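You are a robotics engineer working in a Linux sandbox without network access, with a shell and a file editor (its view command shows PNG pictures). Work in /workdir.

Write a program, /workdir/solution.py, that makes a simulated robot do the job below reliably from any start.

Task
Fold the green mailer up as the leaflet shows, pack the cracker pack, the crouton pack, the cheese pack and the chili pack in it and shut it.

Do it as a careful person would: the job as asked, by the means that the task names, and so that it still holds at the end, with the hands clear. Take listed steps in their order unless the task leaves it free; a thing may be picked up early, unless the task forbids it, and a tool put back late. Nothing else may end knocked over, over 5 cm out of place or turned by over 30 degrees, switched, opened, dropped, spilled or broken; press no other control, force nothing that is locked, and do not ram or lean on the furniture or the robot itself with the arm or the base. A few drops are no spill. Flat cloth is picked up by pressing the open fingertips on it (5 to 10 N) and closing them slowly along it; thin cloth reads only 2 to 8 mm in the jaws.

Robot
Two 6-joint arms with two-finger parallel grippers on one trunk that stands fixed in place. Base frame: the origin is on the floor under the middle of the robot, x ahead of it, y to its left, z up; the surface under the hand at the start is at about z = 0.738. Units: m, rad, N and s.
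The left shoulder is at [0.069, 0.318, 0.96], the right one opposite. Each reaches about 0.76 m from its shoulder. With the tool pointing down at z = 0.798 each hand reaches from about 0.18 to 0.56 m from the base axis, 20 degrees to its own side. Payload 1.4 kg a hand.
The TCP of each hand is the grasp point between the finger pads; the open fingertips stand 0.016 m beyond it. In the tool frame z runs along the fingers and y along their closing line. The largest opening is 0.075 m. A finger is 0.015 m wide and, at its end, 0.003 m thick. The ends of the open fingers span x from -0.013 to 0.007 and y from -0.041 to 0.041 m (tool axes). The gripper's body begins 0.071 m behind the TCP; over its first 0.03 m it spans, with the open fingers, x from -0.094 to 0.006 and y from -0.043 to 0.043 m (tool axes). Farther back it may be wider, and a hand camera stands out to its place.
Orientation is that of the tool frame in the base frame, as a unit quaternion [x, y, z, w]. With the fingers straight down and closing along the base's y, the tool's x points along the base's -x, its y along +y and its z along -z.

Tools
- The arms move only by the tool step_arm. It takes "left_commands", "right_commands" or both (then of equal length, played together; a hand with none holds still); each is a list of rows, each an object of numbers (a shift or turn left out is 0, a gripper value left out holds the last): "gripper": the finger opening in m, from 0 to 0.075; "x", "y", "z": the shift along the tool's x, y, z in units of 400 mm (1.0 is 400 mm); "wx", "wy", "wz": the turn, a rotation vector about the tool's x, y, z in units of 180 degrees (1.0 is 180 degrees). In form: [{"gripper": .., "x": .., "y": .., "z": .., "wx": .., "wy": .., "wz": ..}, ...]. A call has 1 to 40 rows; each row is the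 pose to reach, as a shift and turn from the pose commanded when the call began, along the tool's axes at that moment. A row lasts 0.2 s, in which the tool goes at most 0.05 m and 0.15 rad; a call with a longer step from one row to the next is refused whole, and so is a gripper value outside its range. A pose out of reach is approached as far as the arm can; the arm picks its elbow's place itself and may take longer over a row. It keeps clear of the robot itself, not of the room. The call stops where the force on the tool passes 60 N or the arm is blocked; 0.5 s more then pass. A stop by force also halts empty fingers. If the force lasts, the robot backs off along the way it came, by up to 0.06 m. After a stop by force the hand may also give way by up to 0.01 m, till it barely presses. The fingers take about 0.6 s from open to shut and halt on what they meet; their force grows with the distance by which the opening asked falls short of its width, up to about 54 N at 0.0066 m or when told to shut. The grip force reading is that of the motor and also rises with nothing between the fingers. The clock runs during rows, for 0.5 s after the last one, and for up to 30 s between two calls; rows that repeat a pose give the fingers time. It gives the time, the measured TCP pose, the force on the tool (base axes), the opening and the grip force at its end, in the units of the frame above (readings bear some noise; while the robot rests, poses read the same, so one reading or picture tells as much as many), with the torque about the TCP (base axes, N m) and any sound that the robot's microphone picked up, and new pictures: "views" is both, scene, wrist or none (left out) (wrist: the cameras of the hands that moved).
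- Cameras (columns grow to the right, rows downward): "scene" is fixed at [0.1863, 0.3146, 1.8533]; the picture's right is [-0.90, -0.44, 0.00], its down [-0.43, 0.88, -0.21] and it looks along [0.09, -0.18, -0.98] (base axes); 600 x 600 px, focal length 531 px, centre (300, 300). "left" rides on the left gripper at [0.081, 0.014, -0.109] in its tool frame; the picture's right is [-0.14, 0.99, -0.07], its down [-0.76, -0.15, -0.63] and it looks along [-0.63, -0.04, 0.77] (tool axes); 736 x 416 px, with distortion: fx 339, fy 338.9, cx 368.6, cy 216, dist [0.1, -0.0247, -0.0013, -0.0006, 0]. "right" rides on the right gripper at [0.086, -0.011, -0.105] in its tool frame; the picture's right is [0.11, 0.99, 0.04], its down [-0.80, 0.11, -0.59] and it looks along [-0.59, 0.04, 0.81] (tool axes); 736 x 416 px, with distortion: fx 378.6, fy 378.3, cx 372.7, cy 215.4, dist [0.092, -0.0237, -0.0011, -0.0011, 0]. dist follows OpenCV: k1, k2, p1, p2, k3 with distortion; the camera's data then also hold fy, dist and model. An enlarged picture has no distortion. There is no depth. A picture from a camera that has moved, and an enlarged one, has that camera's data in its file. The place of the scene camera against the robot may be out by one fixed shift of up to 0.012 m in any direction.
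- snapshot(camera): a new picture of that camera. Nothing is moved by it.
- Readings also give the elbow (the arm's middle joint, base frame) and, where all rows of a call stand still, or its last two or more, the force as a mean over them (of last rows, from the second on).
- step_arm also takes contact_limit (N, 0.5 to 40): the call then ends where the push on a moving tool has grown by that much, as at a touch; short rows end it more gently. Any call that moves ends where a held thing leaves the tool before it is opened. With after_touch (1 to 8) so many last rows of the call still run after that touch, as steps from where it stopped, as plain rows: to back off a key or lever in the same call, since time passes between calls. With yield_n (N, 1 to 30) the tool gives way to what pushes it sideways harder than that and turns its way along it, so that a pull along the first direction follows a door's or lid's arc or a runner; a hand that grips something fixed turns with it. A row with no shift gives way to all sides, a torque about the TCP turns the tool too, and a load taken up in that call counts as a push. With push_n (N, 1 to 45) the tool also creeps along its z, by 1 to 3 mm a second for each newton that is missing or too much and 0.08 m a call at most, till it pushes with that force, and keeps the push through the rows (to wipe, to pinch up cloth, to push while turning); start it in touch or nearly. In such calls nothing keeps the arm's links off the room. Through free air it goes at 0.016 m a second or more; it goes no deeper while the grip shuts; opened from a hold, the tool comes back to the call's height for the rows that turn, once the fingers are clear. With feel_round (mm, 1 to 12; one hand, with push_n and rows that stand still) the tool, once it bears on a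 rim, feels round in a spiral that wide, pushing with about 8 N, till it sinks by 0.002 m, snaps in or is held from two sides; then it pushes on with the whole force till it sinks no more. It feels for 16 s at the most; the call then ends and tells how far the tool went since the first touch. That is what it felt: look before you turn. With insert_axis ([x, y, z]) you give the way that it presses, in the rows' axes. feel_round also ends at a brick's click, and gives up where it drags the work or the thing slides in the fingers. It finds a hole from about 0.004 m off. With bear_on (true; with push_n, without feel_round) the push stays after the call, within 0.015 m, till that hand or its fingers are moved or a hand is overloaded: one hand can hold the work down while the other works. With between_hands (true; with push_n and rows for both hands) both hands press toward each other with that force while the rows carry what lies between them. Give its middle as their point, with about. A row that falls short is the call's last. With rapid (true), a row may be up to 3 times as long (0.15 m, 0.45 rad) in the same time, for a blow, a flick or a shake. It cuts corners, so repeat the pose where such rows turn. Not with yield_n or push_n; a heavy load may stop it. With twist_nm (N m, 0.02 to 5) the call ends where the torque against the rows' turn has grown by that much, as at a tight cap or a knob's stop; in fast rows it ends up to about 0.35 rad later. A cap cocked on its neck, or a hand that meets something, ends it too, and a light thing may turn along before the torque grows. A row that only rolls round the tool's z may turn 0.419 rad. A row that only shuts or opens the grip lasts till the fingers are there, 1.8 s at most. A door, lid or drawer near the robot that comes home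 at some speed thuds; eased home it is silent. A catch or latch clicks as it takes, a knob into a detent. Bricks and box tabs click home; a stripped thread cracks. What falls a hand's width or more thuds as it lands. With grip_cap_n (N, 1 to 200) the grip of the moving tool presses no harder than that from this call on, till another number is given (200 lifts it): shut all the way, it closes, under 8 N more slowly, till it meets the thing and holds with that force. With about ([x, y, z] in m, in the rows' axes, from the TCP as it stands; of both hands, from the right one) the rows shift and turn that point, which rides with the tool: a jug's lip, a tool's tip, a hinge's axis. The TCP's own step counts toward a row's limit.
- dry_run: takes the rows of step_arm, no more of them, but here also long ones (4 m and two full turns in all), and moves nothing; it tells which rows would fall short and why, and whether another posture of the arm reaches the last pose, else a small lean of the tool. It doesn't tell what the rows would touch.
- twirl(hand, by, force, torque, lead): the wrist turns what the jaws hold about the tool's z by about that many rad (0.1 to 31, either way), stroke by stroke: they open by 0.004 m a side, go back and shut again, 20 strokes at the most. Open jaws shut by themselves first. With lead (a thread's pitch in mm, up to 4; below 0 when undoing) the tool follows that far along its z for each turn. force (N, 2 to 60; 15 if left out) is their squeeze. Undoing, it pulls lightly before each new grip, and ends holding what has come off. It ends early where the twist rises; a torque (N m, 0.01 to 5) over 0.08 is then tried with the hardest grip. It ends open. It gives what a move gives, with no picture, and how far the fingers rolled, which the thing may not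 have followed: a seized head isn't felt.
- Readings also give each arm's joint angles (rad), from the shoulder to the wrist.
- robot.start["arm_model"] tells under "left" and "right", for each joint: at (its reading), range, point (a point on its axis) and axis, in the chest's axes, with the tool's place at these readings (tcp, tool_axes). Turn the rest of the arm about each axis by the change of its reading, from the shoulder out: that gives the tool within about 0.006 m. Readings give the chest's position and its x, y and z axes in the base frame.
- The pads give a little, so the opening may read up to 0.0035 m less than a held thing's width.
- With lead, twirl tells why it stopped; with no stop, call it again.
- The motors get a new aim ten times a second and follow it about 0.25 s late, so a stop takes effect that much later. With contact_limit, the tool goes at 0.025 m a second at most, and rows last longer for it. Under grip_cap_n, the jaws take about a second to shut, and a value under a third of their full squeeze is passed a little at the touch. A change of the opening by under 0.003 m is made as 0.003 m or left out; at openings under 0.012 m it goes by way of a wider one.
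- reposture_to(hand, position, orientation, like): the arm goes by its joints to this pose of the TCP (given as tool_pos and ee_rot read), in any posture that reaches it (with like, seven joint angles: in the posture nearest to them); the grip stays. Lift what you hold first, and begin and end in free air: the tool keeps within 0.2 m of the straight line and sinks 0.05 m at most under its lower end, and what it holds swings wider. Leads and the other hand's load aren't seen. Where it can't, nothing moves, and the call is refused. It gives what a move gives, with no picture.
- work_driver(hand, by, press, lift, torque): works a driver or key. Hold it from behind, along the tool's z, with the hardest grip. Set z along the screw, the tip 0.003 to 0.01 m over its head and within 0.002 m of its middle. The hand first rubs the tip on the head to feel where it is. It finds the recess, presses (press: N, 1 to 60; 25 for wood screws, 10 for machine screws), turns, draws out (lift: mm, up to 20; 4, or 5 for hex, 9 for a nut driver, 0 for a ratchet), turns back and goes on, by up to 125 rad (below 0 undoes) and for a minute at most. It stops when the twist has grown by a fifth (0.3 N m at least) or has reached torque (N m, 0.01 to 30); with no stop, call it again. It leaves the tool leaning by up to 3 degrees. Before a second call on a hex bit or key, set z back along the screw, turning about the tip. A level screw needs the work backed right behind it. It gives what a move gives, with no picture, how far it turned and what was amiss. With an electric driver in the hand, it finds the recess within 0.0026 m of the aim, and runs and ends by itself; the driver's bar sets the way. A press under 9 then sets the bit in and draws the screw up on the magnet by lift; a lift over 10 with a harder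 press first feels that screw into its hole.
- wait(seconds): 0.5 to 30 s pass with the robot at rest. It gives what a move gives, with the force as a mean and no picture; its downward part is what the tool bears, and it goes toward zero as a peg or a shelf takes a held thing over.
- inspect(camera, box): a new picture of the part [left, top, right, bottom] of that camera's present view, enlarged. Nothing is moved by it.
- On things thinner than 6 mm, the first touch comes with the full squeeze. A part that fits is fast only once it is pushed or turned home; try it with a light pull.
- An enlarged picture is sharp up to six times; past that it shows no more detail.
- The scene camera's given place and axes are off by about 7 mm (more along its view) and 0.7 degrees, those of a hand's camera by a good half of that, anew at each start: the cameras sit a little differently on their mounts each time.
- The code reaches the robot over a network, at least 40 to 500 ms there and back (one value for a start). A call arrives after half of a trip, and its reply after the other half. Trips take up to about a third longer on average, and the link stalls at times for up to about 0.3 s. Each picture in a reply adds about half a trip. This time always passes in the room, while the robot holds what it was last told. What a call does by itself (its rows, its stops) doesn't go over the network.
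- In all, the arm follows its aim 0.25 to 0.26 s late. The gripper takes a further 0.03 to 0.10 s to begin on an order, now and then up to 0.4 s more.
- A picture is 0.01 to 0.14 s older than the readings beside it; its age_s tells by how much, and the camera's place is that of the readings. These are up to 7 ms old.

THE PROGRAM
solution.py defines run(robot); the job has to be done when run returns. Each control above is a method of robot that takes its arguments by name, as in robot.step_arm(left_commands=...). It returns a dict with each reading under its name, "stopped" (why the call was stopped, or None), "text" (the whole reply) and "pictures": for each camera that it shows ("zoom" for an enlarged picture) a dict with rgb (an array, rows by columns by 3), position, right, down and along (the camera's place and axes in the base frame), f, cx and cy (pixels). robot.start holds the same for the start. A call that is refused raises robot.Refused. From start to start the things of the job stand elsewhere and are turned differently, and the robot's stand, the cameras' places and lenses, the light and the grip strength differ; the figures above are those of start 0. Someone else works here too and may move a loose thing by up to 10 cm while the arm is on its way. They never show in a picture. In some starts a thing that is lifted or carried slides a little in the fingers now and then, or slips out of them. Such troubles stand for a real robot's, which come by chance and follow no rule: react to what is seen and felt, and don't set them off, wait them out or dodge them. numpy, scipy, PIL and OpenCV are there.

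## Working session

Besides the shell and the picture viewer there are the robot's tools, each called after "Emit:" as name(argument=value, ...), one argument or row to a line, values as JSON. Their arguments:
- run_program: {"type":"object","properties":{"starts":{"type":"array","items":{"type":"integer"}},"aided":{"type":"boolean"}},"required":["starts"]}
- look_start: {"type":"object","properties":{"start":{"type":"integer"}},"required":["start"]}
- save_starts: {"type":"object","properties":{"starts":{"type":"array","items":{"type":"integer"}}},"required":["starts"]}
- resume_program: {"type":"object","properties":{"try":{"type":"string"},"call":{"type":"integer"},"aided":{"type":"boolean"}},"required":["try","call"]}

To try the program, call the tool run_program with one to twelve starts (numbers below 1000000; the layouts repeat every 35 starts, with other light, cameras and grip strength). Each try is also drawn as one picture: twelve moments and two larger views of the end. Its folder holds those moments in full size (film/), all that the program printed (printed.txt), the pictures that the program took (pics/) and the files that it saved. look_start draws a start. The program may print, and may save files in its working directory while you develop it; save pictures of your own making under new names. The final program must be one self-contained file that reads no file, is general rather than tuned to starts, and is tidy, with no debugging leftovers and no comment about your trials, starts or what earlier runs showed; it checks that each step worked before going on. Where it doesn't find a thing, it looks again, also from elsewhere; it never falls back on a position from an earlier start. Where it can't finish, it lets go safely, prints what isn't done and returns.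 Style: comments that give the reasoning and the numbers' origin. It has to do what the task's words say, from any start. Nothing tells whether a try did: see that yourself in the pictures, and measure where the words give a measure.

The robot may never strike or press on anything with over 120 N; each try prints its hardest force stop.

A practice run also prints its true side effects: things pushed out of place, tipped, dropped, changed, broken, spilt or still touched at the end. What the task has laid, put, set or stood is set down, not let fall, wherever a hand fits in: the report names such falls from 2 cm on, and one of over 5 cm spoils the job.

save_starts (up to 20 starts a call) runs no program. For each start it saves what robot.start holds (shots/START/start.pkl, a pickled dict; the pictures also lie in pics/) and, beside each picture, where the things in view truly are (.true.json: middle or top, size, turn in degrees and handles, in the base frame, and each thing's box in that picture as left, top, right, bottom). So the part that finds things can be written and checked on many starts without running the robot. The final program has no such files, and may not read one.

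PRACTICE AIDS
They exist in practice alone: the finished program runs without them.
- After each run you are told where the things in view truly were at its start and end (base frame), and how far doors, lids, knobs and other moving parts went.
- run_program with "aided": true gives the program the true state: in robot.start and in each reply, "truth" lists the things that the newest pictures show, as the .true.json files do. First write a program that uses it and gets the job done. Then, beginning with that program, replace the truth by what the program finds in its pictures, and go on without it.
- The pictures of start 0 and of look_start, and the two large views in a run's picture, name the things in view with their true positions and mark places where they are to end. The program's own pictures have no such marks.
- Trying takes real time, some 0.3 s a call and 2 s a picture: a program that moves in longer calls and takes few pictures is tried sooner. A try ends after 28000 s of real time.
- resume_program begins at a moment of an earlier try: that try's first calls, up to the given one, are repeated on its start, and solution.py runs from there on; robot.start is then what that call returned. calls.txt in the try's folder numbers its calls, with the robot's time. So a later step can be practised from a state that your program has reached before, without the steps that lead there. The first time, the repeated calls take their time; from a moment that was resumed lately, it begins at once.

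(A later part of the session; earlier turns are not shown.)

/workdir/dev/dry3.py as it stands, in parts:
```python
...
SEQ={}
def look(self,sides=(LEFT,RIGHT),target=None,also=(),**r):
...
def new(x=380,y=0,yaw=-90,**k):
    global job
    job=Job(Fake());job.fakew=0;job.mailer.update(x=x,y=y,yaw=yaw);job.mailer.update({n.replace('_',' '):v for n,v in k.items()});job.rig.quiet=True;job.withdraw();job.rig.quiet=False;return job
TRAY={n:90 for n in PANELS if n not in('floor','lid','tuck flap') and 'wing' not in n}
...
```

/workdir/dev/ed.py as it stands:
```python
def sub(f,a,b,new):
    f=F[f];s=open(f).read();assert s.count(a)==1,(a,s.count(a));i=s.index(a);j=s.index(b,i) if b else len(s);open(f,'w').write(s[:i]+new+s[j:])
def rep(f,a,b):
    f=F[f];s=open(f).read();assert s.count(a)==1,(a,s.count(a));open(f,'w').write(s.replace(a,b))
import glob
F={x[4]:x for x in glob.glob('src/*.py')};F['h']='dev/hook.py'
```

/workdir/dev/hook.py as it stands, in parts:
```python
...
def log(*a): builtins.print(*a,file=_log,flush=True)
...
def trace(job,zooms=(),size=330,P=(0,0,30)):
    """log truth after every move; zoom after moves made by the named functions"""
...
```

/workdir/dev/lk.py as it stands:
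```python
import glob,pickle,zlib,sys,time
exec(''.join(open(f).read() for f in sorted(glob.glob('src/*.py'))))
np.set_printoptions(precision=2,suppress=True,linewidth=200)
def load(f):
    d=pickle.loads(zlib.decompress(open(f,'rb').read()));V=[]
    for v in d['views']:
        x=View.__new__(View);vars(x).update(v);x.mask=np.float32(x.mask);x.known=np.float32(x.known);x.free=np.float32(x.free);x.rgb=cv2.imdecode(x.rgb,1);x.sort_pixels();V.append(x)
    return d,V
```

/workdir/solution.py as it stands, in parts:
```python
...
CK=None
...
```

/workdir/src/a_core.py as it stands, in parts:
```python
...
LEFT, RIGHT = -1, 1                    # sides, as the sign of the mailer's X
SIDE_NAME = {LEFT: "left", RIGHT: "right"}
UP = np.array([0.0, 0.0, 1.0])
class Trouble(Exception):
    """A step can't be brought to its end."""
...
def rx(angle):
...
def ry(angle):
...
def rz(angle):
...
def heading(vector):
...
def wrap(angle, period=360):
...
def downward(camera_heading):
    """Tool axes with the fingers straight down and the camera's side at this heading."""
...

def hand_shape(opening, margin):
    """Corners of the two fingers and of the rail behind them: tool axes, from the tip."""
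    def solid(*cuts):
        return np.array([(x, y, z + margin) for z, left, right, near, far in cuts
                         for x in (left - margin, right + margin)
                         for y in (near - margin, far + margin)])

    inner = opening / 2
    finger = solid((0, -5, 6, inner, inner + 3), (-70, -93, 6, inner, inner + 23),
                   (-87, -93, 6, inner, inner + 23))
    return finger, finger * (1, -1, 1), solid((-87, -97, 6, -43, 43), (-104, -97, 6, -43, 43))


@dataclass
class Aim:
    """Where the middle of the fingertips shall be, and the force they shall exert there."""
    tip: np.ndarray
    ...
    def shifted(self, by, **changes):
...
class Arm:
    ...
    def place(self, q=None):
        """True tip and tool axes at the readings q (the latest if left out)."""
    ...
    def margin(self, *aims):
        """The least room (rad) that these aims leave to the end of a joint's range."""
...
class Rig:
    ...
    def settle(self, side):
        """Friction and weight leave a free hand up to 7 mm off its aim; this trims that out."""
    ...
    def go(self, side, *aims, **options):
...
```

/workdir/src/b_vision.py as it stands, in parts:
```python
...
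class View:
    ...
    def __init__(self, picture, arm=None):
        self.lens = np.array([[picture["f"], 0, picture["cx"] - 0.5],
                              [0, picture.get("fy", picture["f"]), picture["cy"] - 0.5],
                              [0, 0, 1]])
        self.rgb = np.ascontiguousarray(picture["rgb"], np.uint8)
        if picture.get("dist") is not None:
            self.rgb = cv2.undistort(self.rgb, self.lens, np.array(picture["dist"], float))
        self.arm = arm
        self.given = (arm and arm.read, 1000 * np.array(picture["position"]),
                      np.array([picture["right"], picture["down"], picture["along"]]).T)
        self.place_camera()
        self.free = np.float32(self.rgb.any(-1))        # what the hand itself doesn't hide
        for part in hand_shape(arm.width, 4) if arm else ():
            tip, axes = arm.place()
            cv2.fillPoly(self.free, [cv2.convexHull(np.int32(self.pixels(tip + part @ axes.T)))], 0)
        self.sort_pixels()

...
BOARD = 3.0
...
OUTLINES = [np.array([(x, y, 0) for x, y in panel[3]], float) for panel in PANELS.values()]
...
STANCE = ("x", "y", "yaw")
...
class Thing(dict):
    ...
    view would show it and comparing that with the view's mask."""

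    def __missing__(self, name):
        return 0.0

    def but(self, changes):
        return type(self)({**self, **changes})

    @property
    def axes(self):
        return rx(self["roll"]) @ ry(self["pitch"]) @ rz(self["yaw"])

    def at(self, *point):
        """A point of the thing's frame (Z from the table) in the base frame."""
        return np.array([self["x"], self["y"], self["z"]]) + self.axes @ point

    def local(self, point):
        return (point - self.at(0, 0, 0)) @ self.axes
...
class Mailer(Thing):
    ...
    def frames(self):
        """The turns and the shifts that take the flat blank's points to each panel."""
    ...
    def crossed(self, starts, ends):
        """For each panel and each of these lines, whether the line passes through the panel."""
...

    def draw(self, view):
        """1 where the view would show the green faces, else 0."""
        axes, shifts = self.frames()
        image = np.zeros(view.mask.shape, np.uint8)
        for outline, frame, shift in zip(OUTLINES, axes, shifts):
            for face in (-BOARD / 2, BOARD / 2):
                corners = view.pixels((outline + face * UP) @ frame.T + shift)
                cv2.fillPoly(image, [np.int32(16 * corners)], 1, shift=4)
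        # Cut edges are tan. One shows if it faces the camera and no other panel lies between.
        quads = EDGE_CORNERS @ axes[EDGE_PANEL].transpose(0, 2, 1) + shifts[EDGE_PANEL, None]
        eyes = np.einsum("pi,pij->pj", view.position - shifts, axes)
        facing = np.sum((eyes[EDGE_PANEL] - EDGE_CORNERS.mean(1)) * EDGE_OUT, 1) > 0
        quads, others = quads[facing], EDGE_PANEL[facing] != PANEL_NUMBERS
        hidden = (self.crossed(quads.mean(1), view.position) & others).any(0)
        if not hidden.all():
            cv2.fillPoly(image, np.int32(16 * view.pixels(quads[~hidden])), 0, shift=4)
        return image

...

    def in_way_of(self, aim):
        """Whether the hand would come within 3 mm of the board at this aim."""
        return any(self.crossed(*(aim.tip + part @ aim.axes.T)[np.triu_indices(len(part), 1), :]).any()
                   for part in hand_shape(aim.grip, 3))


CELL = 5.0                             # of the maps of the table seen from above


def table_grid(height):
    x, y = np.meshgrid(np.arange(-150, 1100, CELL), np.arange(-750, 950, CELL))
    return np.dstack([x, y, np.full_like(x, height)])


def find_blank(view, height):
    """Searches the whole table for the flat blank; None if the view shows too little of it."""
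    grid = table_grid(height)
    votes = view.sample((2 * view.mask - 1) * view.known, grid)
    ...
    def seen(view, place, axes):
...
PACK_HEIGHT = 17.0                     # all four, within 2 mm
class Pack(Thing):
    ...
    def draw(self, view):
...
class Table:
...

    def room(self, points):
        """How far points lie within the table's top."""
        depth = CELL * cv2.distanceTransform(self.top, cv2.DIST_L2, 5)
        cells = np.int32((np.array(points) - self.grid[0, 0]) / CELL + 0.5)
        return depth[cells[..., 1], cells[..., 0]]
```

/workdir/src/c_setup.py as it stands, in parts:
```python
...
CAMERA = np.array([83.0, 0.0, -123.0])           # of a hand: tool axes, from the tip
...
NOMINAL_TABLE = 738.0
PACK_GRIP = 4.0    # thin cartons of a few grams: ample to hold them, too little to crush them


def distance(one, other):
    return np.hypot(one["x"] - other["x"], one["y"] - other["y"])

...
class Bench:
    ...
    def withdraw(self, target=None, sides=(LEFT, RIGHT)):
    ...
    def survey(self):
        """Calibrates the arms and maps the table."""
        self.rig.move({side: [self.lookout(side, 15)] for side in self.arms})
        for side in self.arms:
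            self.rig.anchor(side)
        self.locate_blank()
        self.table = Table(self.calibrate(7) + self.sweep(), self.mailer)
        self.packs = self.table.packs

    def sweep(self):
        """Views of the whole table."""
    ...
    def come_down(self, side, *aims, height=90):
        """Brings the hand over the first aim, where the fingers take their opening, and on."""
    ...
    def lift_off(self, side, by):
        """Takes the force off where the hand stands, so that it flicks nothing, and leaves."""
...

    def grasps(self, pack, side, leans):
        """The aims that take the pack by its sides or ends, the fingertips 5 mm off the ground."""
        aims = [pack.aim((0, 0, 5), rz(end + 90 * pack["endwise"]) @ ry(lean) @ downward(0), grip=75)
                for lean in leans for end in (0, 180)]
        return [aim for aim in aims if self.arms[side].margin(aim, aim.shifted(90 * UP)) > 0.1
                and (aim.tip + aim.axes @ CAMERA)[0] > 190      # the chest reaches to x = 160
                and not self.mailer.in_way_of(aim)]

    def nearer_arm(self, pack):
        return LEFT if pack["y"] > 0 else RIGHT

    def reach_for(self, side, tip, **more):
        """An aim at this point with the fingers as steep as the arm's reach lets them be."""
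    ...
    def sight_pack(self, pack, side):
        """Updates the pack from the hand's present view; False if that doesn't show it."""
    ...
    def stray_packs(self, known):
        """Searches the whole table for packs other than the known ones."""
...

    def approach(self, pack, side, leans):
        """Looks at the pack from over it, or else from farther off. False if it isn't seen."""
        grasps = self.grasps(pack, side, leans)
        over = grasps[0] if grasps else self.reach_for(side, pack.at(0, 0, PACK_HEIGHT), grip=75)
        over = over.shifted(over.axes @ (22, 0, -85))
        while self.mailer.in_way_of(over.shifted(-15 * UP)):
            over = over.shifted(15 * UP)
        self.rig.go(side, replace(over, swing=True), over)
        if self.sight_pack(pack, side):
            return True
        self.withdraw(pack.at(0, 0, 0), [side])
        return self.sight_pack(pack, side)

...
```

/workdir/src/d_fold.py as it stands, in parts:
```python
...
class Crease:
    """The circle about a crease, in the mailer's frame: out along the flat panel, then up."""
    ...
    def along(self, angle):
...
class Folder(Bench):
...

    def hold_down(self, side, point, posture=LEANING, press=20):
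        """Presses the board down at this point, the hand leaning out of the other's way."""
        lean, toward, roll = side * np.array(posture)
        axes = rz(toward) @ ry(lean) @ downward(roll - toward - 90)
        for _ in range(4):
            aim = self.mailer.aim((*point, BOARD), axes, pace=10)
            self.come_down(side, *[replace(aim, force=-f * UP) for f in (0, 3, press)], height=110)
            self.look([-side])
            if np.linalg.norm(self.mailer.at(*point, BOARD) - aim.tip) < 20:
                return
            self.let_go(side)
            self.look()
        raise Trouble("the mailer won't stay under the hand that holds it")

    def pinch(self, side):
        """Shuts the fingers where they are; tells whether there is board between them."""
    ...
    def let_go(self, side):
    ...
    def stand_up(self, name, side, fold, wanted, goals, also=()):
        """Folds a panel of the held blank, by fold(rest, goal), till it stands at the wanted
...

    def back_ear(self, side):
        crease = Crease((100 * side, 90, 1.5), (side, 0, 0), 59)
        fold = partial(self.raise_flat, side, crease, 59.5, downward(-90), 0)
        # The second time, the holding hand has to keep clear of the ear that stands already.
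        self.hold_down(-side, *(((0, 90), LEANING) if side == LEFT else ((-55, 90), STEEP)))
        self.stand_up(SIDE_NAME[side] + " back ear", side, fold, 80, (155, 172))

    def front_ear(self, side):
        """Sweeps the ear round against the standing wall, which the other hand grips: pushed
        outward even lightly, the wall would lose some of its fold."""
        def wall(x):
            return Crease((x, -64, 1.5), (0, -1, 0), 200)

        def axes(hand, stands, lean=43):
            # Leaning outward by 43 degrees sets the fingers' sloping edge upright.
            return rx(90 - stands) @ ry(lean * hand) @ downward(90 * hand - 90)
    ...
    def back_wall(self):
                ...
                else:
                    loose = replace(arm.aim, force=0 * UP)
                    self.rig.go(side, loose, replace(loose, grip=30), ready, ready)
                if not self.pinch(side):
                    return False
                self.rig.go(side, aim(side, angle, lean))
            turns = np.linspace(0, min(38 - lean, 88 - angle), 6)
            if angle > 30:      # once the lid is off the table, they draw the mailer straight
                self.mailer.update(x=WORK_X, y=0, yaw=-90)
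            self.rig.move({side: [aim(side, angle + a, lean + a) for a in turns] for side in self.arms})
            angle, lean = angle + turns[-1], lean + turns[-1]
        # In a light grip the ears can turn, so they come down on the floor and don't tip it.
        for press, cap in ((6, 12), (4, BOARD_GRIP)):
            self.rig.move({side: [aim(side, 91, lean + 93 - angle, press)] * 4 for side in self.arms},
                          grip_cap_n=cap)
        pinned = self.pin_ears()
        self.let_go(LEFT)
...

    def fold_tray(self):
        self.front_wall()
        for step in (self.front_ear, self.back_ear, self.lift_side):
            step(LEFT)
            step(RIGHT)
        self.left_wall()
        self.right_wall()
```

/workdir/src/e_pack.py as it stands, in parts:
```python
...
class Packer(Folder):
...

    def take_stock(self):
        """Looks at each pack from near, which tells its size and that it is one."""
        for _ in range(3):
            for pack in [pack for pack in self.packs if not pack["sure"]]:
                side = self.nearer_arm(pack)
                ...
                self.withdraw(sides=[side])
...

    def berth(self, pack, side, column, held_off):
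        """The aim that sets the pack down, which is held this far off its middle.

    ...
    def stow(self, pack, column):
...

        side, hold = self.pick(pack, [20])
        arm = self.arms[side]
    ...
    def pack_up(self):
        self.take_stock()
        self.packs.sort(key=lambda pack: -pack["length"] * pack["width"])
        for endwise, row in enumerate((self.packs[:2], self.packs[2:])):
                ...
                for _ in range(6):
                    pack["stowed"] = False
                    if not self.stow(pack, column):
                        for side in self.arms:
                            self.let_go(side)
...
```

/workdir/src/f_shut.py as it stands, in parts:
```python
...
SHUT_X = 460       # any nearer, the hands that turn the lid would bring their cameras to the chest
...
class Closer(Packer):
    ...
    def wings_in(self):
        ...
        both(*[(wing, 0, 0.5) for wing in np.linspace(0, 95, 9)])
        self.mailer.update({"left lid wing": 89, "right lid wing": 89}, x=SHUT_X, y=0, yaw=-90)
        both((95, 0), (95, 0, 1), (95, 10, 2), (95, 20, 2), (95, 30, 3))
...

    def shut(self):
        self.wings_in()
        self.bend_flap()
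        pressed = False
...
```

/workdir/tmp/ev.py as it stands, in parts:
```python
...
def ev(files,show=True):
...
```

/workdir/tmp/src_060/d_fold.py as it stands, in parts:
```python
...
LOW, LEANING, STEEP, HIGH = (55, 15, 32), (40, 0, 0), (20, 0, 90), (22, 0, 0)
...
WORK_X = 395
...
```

```bash
cd /workdir && python3 - <<'E'
exec(open('dev/ed.py').read())
sub('a','def hand_shape(','@dataclass','''def hand_shape(opening, margin):
    """Corners of the two fingers, their rail, the wrist and the camera: tool axes, from the tip."""
    def solid(*cuts):
        return np.array([(x, y, z + margin) for z, left, right, near, far in cuts
                         for x in (left - margin, right + margin)
                         for y in (near - margin, far + margin)])

    inner = opening / 2
    finger = solid((0, -5, 6, inner, inner + 3), (-70, -93, 6, inner, inner + 23),
                   (-87, -93, 6, inner, inner + 23))
    return (finger, finger * (1, -1, 1), solid((-87, -97, 6, -43, 43), (-104, -97, 6, -43, 43)),
            solid((-104, -73, -15, -29, 29), (-150, -104, 16, -60, 60), (-250, -104, 16, -60, 60)),
            solid((-105, 65, 100, -20, 20), (-140, 65, 100, -20, 20)))


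''')
rep('b',"hand_shape(arm.width, 4) if arm","hand_shape(arm.width, 4)[:3] if arm")
sub('b','    def in_way_of(','\n\nCELL','''    def in_way_of(self, aim):
        """Whether the hand would come within 3 mm of a raised panel at this aim."""
        for part in hand_shape(aim.grip, 3):
            corners = aim.tip + part @ aim.axes.T
            corners[:, 2] = np.maximum(corners[:, 2], self["z"] + 2 * BOARD)
            if self.crossed(*corners[np.triu_indices(len(part), 1), :]).any():
                return True
        return False

    def shadow(self, grid):
        """1 in the cells of a map of the table that the mailer covers, else 0."""
        image = np.zeros(grid.shape[:2], np.uint8)
        for outline, axes, shift in zip(OUTLINES, *self.frames()):
            cells = (outline @ axes.T + shift - grid[0, 0])[:, :2] / CELL
            cv2.fillPoly(image, [np.int32(16 * cells)], 1, shift=4)
        return image
''')
sub('b','''    @property
    def span(self):''','    def draw(self, view):\n        corners','')
sub('b','    def room(self','','''    def room(self, points):
        """How far points lie within the table's top."""
        return self.depth_in(self.top, points)

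    def clearance(self, mailers, points):
        """How far points lie from the mailer in any of these poses."""
        return self.depth_in(1 - np.max([mailer.shadow(self.grid) for mailer in mailers], 0), points)

    def depth_in(self, area, points):
        cells = np.int32((np.array(points) - self.grid[0, 0]) / CELL + 0.5)
        return CELL * cv2.distanceTransform(area, cv2.DIST_L2, 5)[cells[..., 1], cells[..., 0]]


''')
rep('c','''PACK_GRIP = 4.0    # thin cartons of a few grams: ample to hold them, too little to crush them
''','''PACK_GRIP = 4.0    # thin cartons of a few grams: ample to hold them, too little to crush them
# The ways to hold a pack, the best first: how far the hand leans to its camera's side, and
# whether it grips the ends. Leaning farther, the camera or the fingers' slope meets the table.
ANY_HOLD = tuple(product((20, 10, 30, 0, 38, -15, 45, -28), (False, True)))
''')
sub('c','    def grasps(self','    def nearer_arm','''    def grasps(self, pack, side, holds):
        """The aims for the best of these holds that the hand can take, its tips 5 mm off the ground.

        The jaws open 75 mm, so they clear the ends of a pack of up to 67."""
        for lean, endwise in holds:
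            aims = [pack.aim((0, 0, 5), rz(end + 90 * endwise) @ ry(lean) @ downward(0), grip=75)
                    for end in (0, 180) if pack["length"] < 67 or not endwise or len(holds) == 1]
            aims = [aim for aim in aims if self.arms[side].margin(aim, aim.shifted(60 * UP)) > 0.1
                    and (aim.tip + aim.axes @ CAMERA)[0] > 200      # the chest reaches to x = 160
                    and not any(self.mailer.in_way_of(aim.shifted(up * UP)) for up in (0, 40, 80))]
            if aims:
                return aims
        return []

''')
sub('c','    def approach(self','','''    def approach(self, pack, side, holds):
        """Looks at the pack from over it, or else from farther off. False if it isn't seen."""
        if self.arms[-side].aim.tip[2] < pack["z"] + 150:
            self.withdraw(sides=[-side])
        grasps = self.grasps(pack, side, holds) or self.grasps(pack, side, ANY_HOLD)
        over = grasps[0] if grasps else self.reach_for(side, pack.at(0, 0, PACK_HEIGHT), grip=75)
        over = over.shifted(over.axes @ (22, 0, -85))
        while self.mailer.in_way_of(over.shifted(-15 * UP)) or over.tip[2] < pack["z"] + 60:
            over = over.shifted(15 * UP)
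        self.rig.go(side, replace(over, swing=True), over)
        if self.sight_pack(pack, side):
            return True
        self.withdraw(pack.at(0, 0, 0), [side])
        return self.sight_pack(pack, side)

    def shove(self, pack, side):
        """Slides a pack that can't be gripped where it lies toward free table in easy reach."""
        arm, options = self.arms[side], []
        for bearing in range(0, 360, 30):
            # The leaning fingers are laid over its edge, which they hook.
            way = pack.axes @ rz(bearing)[:, 0]
            rim = min(np.array([pack["length"], pack["width"]]) / 2 / np.abs(way @ pack.axes + 1e-6)[:2])
            hook = pack.at(0, 0, PACK_HEIGHT - 6) - (rim + 14) * way
            aims = [self.reach_for(side, hook + 30 * UP, swing=True, pace=20),
                    self.reach_for(side, hook, force=-1.5 * UP, pace=6),
                    self.reach_for(side, hook + 90 * way, force=way - 1.5 * UP, pace=8)]
            spots = pack.at(0, 0, 0) + np.outer((25, 50, 75), way)
            lacks = [45 - self.table.clearance([self.mailer], spots), 50 - self.table.room(spots)]
            lacks += [70 - np.linalg.norm(spots - other.at(0, 0, 0), axis=1)
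                      for other in self.packs if other is not pack]
            cost = (np.linalg.norm((spots[-1] - arm.shoulder)[:2] - (360, 0))
                    + 2 * np.maximum(lacks, 0).sum() + 1000 * max(-arm.margin(*aims), 0)
                    + 500 * sum(map(self.mailer.in_way_of, aims)))
            options.append((cost, bearing, aims))
        self.rig.go(side, *min(options)[2])
        self.lift_off(side, 70 * UP)

    def holds(self, pack, side):
        """Pads and carton give, so the jaws read up to 7 mm less than the size they span."""
        return -12 < self.arms[side].width - pack["span"] < 5

    def pick(self, pack, holds=ANY_HOLD):
        """Takes the pack up; returns the hand's side, and its aim in the pack's own frame."""
        for _ in range(16):
            side, before = self.nearer_arm(pack), copy(pack)
            arm = self.arms[side]
            if not self.approach(pack, side, holds):
                strays = self.stray_packs([other for other in self.packs if other is not pack])
                if not strays:
                    raise Trouble("a pack is no longer to be seen")
                found = min(strays, key=lambda seen: distance(seen, pack))
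                pack.update({name: found[name] for name in STANCE})
                continue
            if distance(pack, before) > 15 or abs(wrap(pack["yaw"] - before["yaw"], 180)) > 15:
                continue
            grasps = self.grasps(pack, side, holds)
            if not grasps:
                if self.grasps(pack, side, ANY_HOLD):
                    self.set_aside(pack, [self.mailer])
                else:
                    self.shove(pack, side)
                continue
            grasp = max(grasps, key=lambda aim: np.trace(aim.axes.T @ arm.aim.axes))
            hold = Aim(pack.local(grasp.tip), pack.axes.T @ grasp.axes)
            pack["span"] = np.abs(hold.axes[:2, 1]) @ (pack["length"], pack["width"])
            self.rig.go(side, grasp.shifted(30 * UP, swing=True), grasp.shifted(24 * UP))
            self.rig.settle(side)
            self.rig.go(side, replace(grasp, pace=10), grasp)
            # A finger that has come down on the pack stands 12 mm too high.
            if arm.place()[0][2] < grasp.tip[2] + 8:
                shut = replace(grasp, grip=0, pace=15)
                self.rig.go(side, shut, grip_cap_n=PACK_GRIP)
                if self.holds(pack, side):
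                    self.rig.go(side, shut.shifted(15 * UP))
                    if self.holds(pack, side):
                        self.load, arm.lost_at = (side, shut), None
                        return side, hold
                self.rig.go(side, shut, shut, grasp)
            self.rig.go(side, grasp.shifted(45 * UP))
        raise Trouble("a pack won't be picked up")

    def carry(self, pack, side, *aims):
        """Leads the held pack along. False if it slips out; it is then to be sought there."""
        arm = self.arms[side]
        self.rig.go(side, *aims)
        if not self.holds(pack, side):
            pack["x"], pack["y"], _ = arm.place()[0] if arm.lost_at is None else arm.lost_at
            self.load = None
        return self.holds(pack, side)

    def set_down(self, side, aim, opening, height=8):
        """Lowers the held pack toward this aim till it bears on something, and lets go.

        A free hand lags by up to 3 mm; 5 mm of lag are about 1 N more on the pack."""
        arm = self.arms[side]
        for up in range(height, -9, -4):
            self.rig.go(side, aim.shifted(up * UP, pace=12))
            if arm.place()[0][2] > arm.aim.tip[2] + 5:
                break
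        self.rig.go(side, arm.aim.shifted(3 * UP, grip=opening))
        self.load = None
        self.rig.go(side, arm.aim, arm.aim.shifted(32 * UP, pace=10))

    def set_aside(self, pack, route):
        """Moves the pack to free table in easy reach, well off these poses of the mailer."""
        side, hold = self.pick(pack)
        arm, grid = self.arms[side], self.table.grid
        reach = np.linalg.norm((grid - arm.shoulder)[..., :2], axis=-1)
        lacks = [(120 - self.table.clearance(route, grid)) / 2, 60 - self.table.room(grid),
                 reach - 500, 290 - reach, 320 - grid[..., 0]]
        lacks += [110 - np.linalg.norm(grid - other.at(0, 0, 0), axis=-1)
                  for other in self.packs if other is not pack]
        cost = 40 * np.maximum(lacks, 0).sum(0) + np.linalg.norm(grid[..., :2] - (420, -330 * side), axis=-1)
        spot = grid.reshape(-1, 3)[cost.argmin()]
        # It is carried over the other packs, and over the tray's walls if it lay near them.
        height = 85 if self.mailer["front wall"] and distance(pack, self.mailer) < 200 else 35
        yaw = heading(arm.shoulder - spot) - heading(hold.axes[:, 0])
        pack.update(x=spot[0], y=spot[1], yaw=yaw, moves=pack["moves"] + 1)
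        aim = pack.aim(hold.tip, hold.axes)
        if self.carry(pack, side, self.load[1].shifted(height * UP),
                      aim.shifted(height * UP, swing=True, pace=25), aim.shifted(20 * UP)):
            self.set_down(side, aim, 75)
        self.rig.go(side, aim.shifted(90 * UP, grip=75))

    def take_stock(self):
        """Looks at each pack from near, which tells its size and that it is one."""
        for _ in range(3):
            for pack in [pack for pack in self.packs if not pack["sure"]]:
                side = self.nearer_arm(pack)
                pack["sure"] = self.approach(pack, side, ANY_HOLD)
                self.withdraw(sides=[side])
            self.packs = [pack for pack in self.packs if pack["sure"]]
            if len(self.packs) == 4:
                return
            self.packs += self.stray_packs(self.packs)
        raise Trouble("there aren't four packs to be seen")

    def clear_way(self, route, next_poses):
        """Sets the packs that lie near the blank's next poses aside, off all its route.

        Tells whether there were any."""
        near = [pack for pack in self.packs
                if pack["moves"] < 3 and self.table.clearance(next_poses, pack.at(0, 0, 0)) < 75]
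        for pack in sorted(near, key=lambda pack: pack["x"]):
            self.set_aside(pack, route)
        return bool(near)


''')
rep('c','''        self.packs = self.table.packs
''','''        self.packs = self.table.packs
        self.take_stock()
''')
sub('e','    def take_stock(','    def berth(','')
rep('e','        self.take_stock()\n','')
rep('e','self.pick(pack, [20])','self.pick(pack, [(20, pack["endwise"])])')
# back ears on far tables
sub('d','    def back_ear(','    def front_ear(','''    def back_ear(self, side):
        crease = Crease((100 * side, 86, 1.5), (side, 0, 0), 59)
        # On a far table the hands reach only if they lean toward the robot.
        tilt = np.interp(self.mailer["x"], (380, 450), (0, 18))
        fold = partial(self.raise_flat, side, crease, 59.5, rx(tilt) @ downward(-90), 0)
        # The second time, the holding hand has to keep clear of the ear that stands already.
        self.hold_down(-side, *(((0, 86), LEANING) if side == LEFT else ((-55, 86), STEEP)), tilt=tilt)
        self.stand_up(SIDE_NAME[side] + " back ear", side, fold, 80, (155, 172))

''')
rep('d','posture=LEANING, press=20):','posture, press=20, tilt=0):')
rep('d','axes = rz(toward) @ ry(lean)','axes = rx(tilt) @ rz(toward) @ ry(lean)')
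rep('d','''                self.mailer.update(x=WORK_X, y=0, yaw=-90)''','''                self.mailer.update(self.square(WORK_X))''')
rep('d','''    def hold_down(self''','''    def square(self, x):
        """The stance square before the robot at this distance, or as near as the table allows."""
        ahead, aside, _ = self.table.ahead
        return dict(x=max(x, 68 + (self.table.edge + 100 * abs(aside)) / ahead), y=0, yaw=-90)

    def hold_down(self''')
rep('d','''    def fold_tray(self''','''    def square_up(self, tolerance):
        """Draws the tray back into place by its front wall, if a corner is that far off."""
        def aim(mailer, **more):
            return mailer.aim((-35, -64, 42), ry(-32) @ downward(180), pace=8, **more)

        for _ in range(3):
            goal = self.mailer.but(self.square(WORK_X))
            if all(np.linalg.norm(goal.at(x, 64, 0) - self.mailer.at(x, 64, 0)) < tolerance for x in (-100, 100)):
                return
            self.come_down(LEFT, aim(self.mailer, grip=36), height=55)
            if self.pinch(LEFT):
                self.rig.go(LEFT, aim(goal), aim(goal))
                self.mailer = goal
            self.let_go(LEFT)
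            self.look(also=("lid",))

    def fold_tray(self''')
rep('f','''    def shut(self):
''','''    def shut(self):
        self.square_up(20)
''')
rep('e','''                    pack["stowed"] = False
''','''                    pack["stowed"] = False
                    self.square_up(45)
''')
rep('f','''self.mailer.update({"left lid wing": 89, "right lid wing": 89}, x=SHUT_X, y=0, yaw=-90)''','''self.mailer.update({"left lid wing": 89, "right lid wing": 89}, **self.square(SHUT_X))''')
E
sed -i "s/job=Job(Fake());job.fakew=0;/job=Job(Fake());job.fakew=0;job.table=Table.__new__(Table);job.table.ahead=np.array([1.,0,0]);job.table.edge=x-85;/" dev/dry3.py
python3 dev/dry3.py "
for x in (335,430,460):
    print('====',x);new(x,front_wall=80,left_front_ear=90,right_front_ear=90)
    SEQ.update({s+' back ear':[13,90] for s in('left','right')});SEQ.update({s+' outer wall':[5,45] for s in('left','right')})
    for f in (job.back_ear,job.lift_side):
        for s in (LEFT,RIGHT): print(f.__name__,s);f(s)
    SEQ['back wall']=[88];print('bw');job.back_wall()
    job.mailer.update(TRAY);SEQ.update({'lid':[46,66,90,90],'tuck flap':[30,90,90]});job.mailer['x']+=25
    print('shut');job.shut()
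" | cut -c1-200
```

```text
==== 335
back_ear -1
back_ear 1
lift_side -1
   come_down   r BODY 33@2
   prise   r BODY 33@22
lift_side 1
   come_down   l BODY 33@2
   prise   l BODY 33@22
bw
   back_wall   l finger~left back ear 1@0
   back_wall   r finger~right back ear 0@0
   back_wall   l finger~left back ear 1@0; r finger~right back ear 0@0; l cam~front wall 9@5; r cam~front wall 9@5
   back_wall   l cam~front wall 9@0
   back_wall   l finger~left back ear 10@0
   back_wall   r cam~front wall 9@0
   back_wall   r finger~right back ear 8@0
   back_wall   l finger~left back ear 10@0; r finger~right back ear 8@0; l finger~left front ear 10@5; r finger~right front ear 9@5
   back_wall   l finger~left front ear 5@0; r finger~right front ear 3@0
   pin_ears   r finger~right front ear 3@0; r rail~right front ear 4@3; r cam~table -5@5; r finger~right outer wall 3@5; r cam~front wall 1@5
   ease_back   r finger~right outer wall 6@0; r rail~right front ear 4@0; r cam~front wall 1@0; r cam~table -2@0
   ease_back   r finger~right outer wall 8@0; r rail~right front ear 4@0; r cam~front wall 4@0; r cam~table 2@0
   ease_back   r finger~right outer wall 9@0; r rail~right front ear 4@0; r cam~front wall 6@0; r cam~table 3@0
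   ease_back   l finger~left front ear 7@0
   ease_back   l finger~left front ear 11@0
   lift_off   l finger~left front ear 11@0
shut
   square_up   l finger~front wall 1@0
   lift_off   l finger~front wall 1@0
   both  ARMS 12@8 qc l finger~left lid wing 2@0; r finger~right lid wing 2@0; l finger~tuck flap 9@8; r finger~tuck flap 9@8
   both  ARMS 14@0 qc l finger~left lid wing 3@0; r finger~right lid wing 3@0
   both   l cam~table 11@2; r cam~table 11@2
   leave_wing   r cam~table 11@0
   come_down   r finger~lid 10@0
   leave_wing   l finger~tuck flap 1@0; l cam~table 11@0
   leave_wing   l finger~tuck flap 6@0
   press_lid   r finger~lid 0@1; r rail~tuck flap 1@3; r finger~right lid wing 1@4
   come_down   l rail~tuck flap 1@0
   come_down   l rail~tuck flap 4@0
   bend_flap   l rail~tuck flap 5@0
   bend_flap   r finger~lid 0@1; r rail~tuck flap 1@0; r finger~right lid wing 1@0; r finger~tuck flap 1@1
   lift_off   r finger~lid 1@0; r finger~tuck flap 11@1
   come_down   r tip~right lid wing 5@0
   shoehorn   l finger~tuck flap 0@2; l cam~tuck flap 4@2
   shoehorn   l finger~tuck flap 0@0; l cam~tuck flap 1@0
   shoehorn   l finger~tuck flap 0@0; l cam~tuck flap 1@0; l rail~tuck flap 1@1; l cam~lid 1@0
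   come_down   r finger~lid 5@3
   tuck_in   l finger~tuck flap 0@0; l rail~tuck flap 1@0; l cam~tuck flap 1@0
   tuck_in   r finger~lid 0@1
   lift_off   r finger~lid 1@0
==== 430
back_ear -1
   come_down   r cam~right front ear 11@0
   come_down   r cam~right front ear 5@0
   prise   r cam~right front ear 5@0
   lift_off   r cam~right front ear 5@0
back_ear 1
lift_side -1
lift_side 1
bw
   back_wall   l finger~left back ear 0@0
   back_wall   r finger~right back ear 0@0
   back_wall   l finger~left back ear 0@0; r finger~right back ear 0@0; l cam~left front ear 4@5; r cam~right front ear 4@5
   back_wall   l cam~left front ear 4@0
   back_wall   r finger~right back ear 12@0; r cam~right front ear 4@0
   back_wall   r finger~right back ear 11@0
   back_wall   l finger~left back ear 11@0; r finger~right back ear 9@0; l finger~left front ear 10@5; r finger~right front ear 9@5
   back_wall   l finger~left front ear 5@0; r finger~right front ear 3@0
   pin_ears   r finger~right front ear 3@0; r rail~right front ear 4@3; r cam~table -5@5; r finger~right outer wall 3@5; r cam~front wall 1@5
   ease_back   r finger~right outer wall 6@0; r rail~right front ear 4@0; r cam~front wall 1@0; r cam~table -2@0
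   ease_back   r finger~right outer wall 8@0; r rail~right front ear 4@0; r cam~front wall 4@0; r cam~table 2@0
   ease_back   r finger~right outer wall 9@0; r rail~right front ear 4@0; r cam~front wall 6@0; r cam~table 3@0
   ease_back   l finger~left front ear 7@0
   ease_back   l finger~left front ear 11@0
   lift_off   l finger~left front ear 11@0
shut
   square_up   l finger~front wall 1@0
   lift_off   l finger~front wall 1@0
   both  ARMS 15@8 qc l finger~left lid wing 2@0; r finger~right lid wing 2@0; l finger~tuck flap 9@8; r finger~tuck flap 9@8
   both  ARMS 17@0 qc l finger~left lid wing 3@0; r finger~right lid wing 3@0
   both   l cam~table 11@2; r cam~table 11@2
   leave_wing   r cam~table 11@0
   come_down   r finger~lid 10@0
   leave_wing   l finger~tuck flap 1@0; l cam~table 11@0
   leave_wing   l finger~tuck flap 6@0
   press_lid   r finger~lid 0@1; r rail~tuck flap 1@3; r finger~right lid wing 1@4
   come_down   l rail~tuck flap 1@0
   come_down   l rail~tuck flap 4@0
   bend_flap   l rail~tuck flap 5@0
   bend_flap   r finger~lid 0@1; r rail~tuck flap 1@0; r finger~right lid wing 1@0; r finger~tuck flap 1@1
   lift_off   r finger~lid 1@0; r finger~tuck flap 11@1
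   come_down   r tip~right lid wing 5@0
   shoehorn   l finger~tuck flap 0@2; l cam~tuck flap 4@2
   shoehorn   l finger~tuck flap 0@0; l cam~tuck flap 1@0
   shoehorn   l finger~tuck flap 0@0; l cam~tuck flap 1@0; l rail~tuck flap 1@1; l cam~lid 1@0
   come_down   r finger~lid 5@3
   tuck_in   l finger~tuck flap 0@0; l rail~tuck flap 1@0; l cam~tuck flap 1@0
   tuck_in   r finger~lid 0@1
   lift_off   r finger~lid 1@0
==== 460
back_ear -1
   come_down   r cam~right front ear 5@0
   come_down   r cam~right front ear 1@0
   prise   r cam~right front ear 1@0
   lift_off   r cam~right front ear 1@0
back_ear 1
   come_down   r finger~right back ear 12@2
lift_side -1
lift_side 1
bw
   back_wall   l finger~left back ear 0@0
   back_wall   r finger~right back ear 0@0
   back_wall   l finger~left back ear 0@0; r finger~right back ear 0@0; l cam~left front ear 2@5; r cam~right front ear 2@5
   back_wall   l finger~left back ear 8@0; l cam~left front ear 2@0
   back_wall   l finger~left back ear 11@0
   back_wall   r finger~right back ear 8@0; r cam~right front ear 2@0
   back_wall   r finger~right back ear 9@0
   back_wall   l finger~left back ear 11@0; r finger~right back ear 9@0; l cam~front wall 9@5; r cam~front wall 9@5
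   back_wall   l cam~front wall 9@0
   back_wall   r cam~front wall 9@0
   back_wall   r finger~right back ear 12@0; r finger~right front ear 12@5
   back_wall   r finger~right front ear 12@0
   back_wall   r finger~right front ear 9@5; l finger~left front ear 10@5
   back_wall   l finger~left front ear 5@0; r finger~right front ear 3@0
   pin_ears   r finger~right front ear 3@0; r rail~right front ear 4@3; r cam~table -5@5; r finger~right outer wall 3@5; r cam~front wall 1@5
   ease_back   r finger~right outer wall 6@0; r rail~right front ear 4@0; r cam~front wall 1@0; r cam~table -2@0
   ease_back   r finger~right outer wall 8@0; r rail~right front ear 4@0; r cam~front wall 4@0; r cam~table 2@0
   ease_back   r finger~right outer wall 9@0; r rail~right front ear 4@0; r cam~front wall 6@0; r cam~table 3@0
   ease_back   l finger~left front ear 7@0
   ease_back   l finger~left front ear 11@0
   lift_off   l finger~left front ear 11@0
shut
   square_up   l finger~front wall 1@0
   lift_off   l finger~front wall 1@0
   both  ARMS 20@8 qc l finger~left lid wing 2@0; r finger~right lid wing 2@0; l finger~tuck flap 9@8; r finger~tuck flap 9@8
   both  ARMS 21@0 qc l finger~left lid wing 3@0; r finger~right lid wing 3@0
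   both   l cam~table 11@2; r cam~table 11@2
   leave_wing   r cam~table 11@0
   come_down   r finger~lid 10@0
   leave_wing   l finger~tuck flap 1@0; l cam~table 11@0
   leave_wing   l finger~tuck flap 6@0
   press_lid   r finger~lid 0@1; r rail~tuck flap 1@3; r finger~right lid wing 1@4
   come_down   l rail~tuck flap 1@0
   come_down   l rail~tuck flap 4@0
   bend_flap   l rail~tuck flap 5@0
   bend_flap   r finger~lid 0@1; r rail~tuck flap 1@0; r finger~right lid wing 1@0; r finger~tuck flap 1@1
   lift_off   r finger~lid 1@0; r finger~tuck flap 11@1
   come_down   r tip~right lid wing 5@0
   shoehorn   l finger~tuck flap 0@2; l cam~tuck flap 4@2
   shoehorn   l finger~tuck flap 0@0; l cam~tuck flap 1@0
   shoehorn   l finger~tuck flap 0@0; l cam~tuck flap 1@0; l rail~tuck flap 1@1; l cam~lid 1@0
   come_down   r finger~lid 5@3
   tuck_in   l finger~tuck flap 0@0; l rail~tuck flap 1@0; l cam~tuck flap 1@0
   tuck_in   r finger~lid 0@1
   lift_off   r finger~lid 1@0
```

```bash
cd /workdir
cat > dev/sum.sh <<'E'
#!/bin/bash
# sum.sh run : one short block per start
for d in $(ls -d runs/$1_start* | sort -V); do echo "== ${d#runs/}: $(grep -oE '^CK [a-zA-Z]+ #[0-9]+' $d/log.txt | sed 's/CK //; s/ #/:/' | tr '\n' ' ') | $(grep -E '^(TROUBLE|real|[A-Za-z]*Error)' $d/log.txt | tr '\n' ' ' | cut -c1-170)"; grep -E '^   > ' $d/log.txt | grep -v 'heard: click' | sed -E 's/ hand ?: row.? [0-9, -]+ \(row [0-9]+: the arm would//; s/stopped in row [0-9]+ //; s/^   >//; s/; short by.*//; s/\[.*\]//' | cut -c1-70 | head -${N:-6} | tr '\n' ';'; echo; done
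E
python3 dev/build.py full
```

```text
(no output)
```

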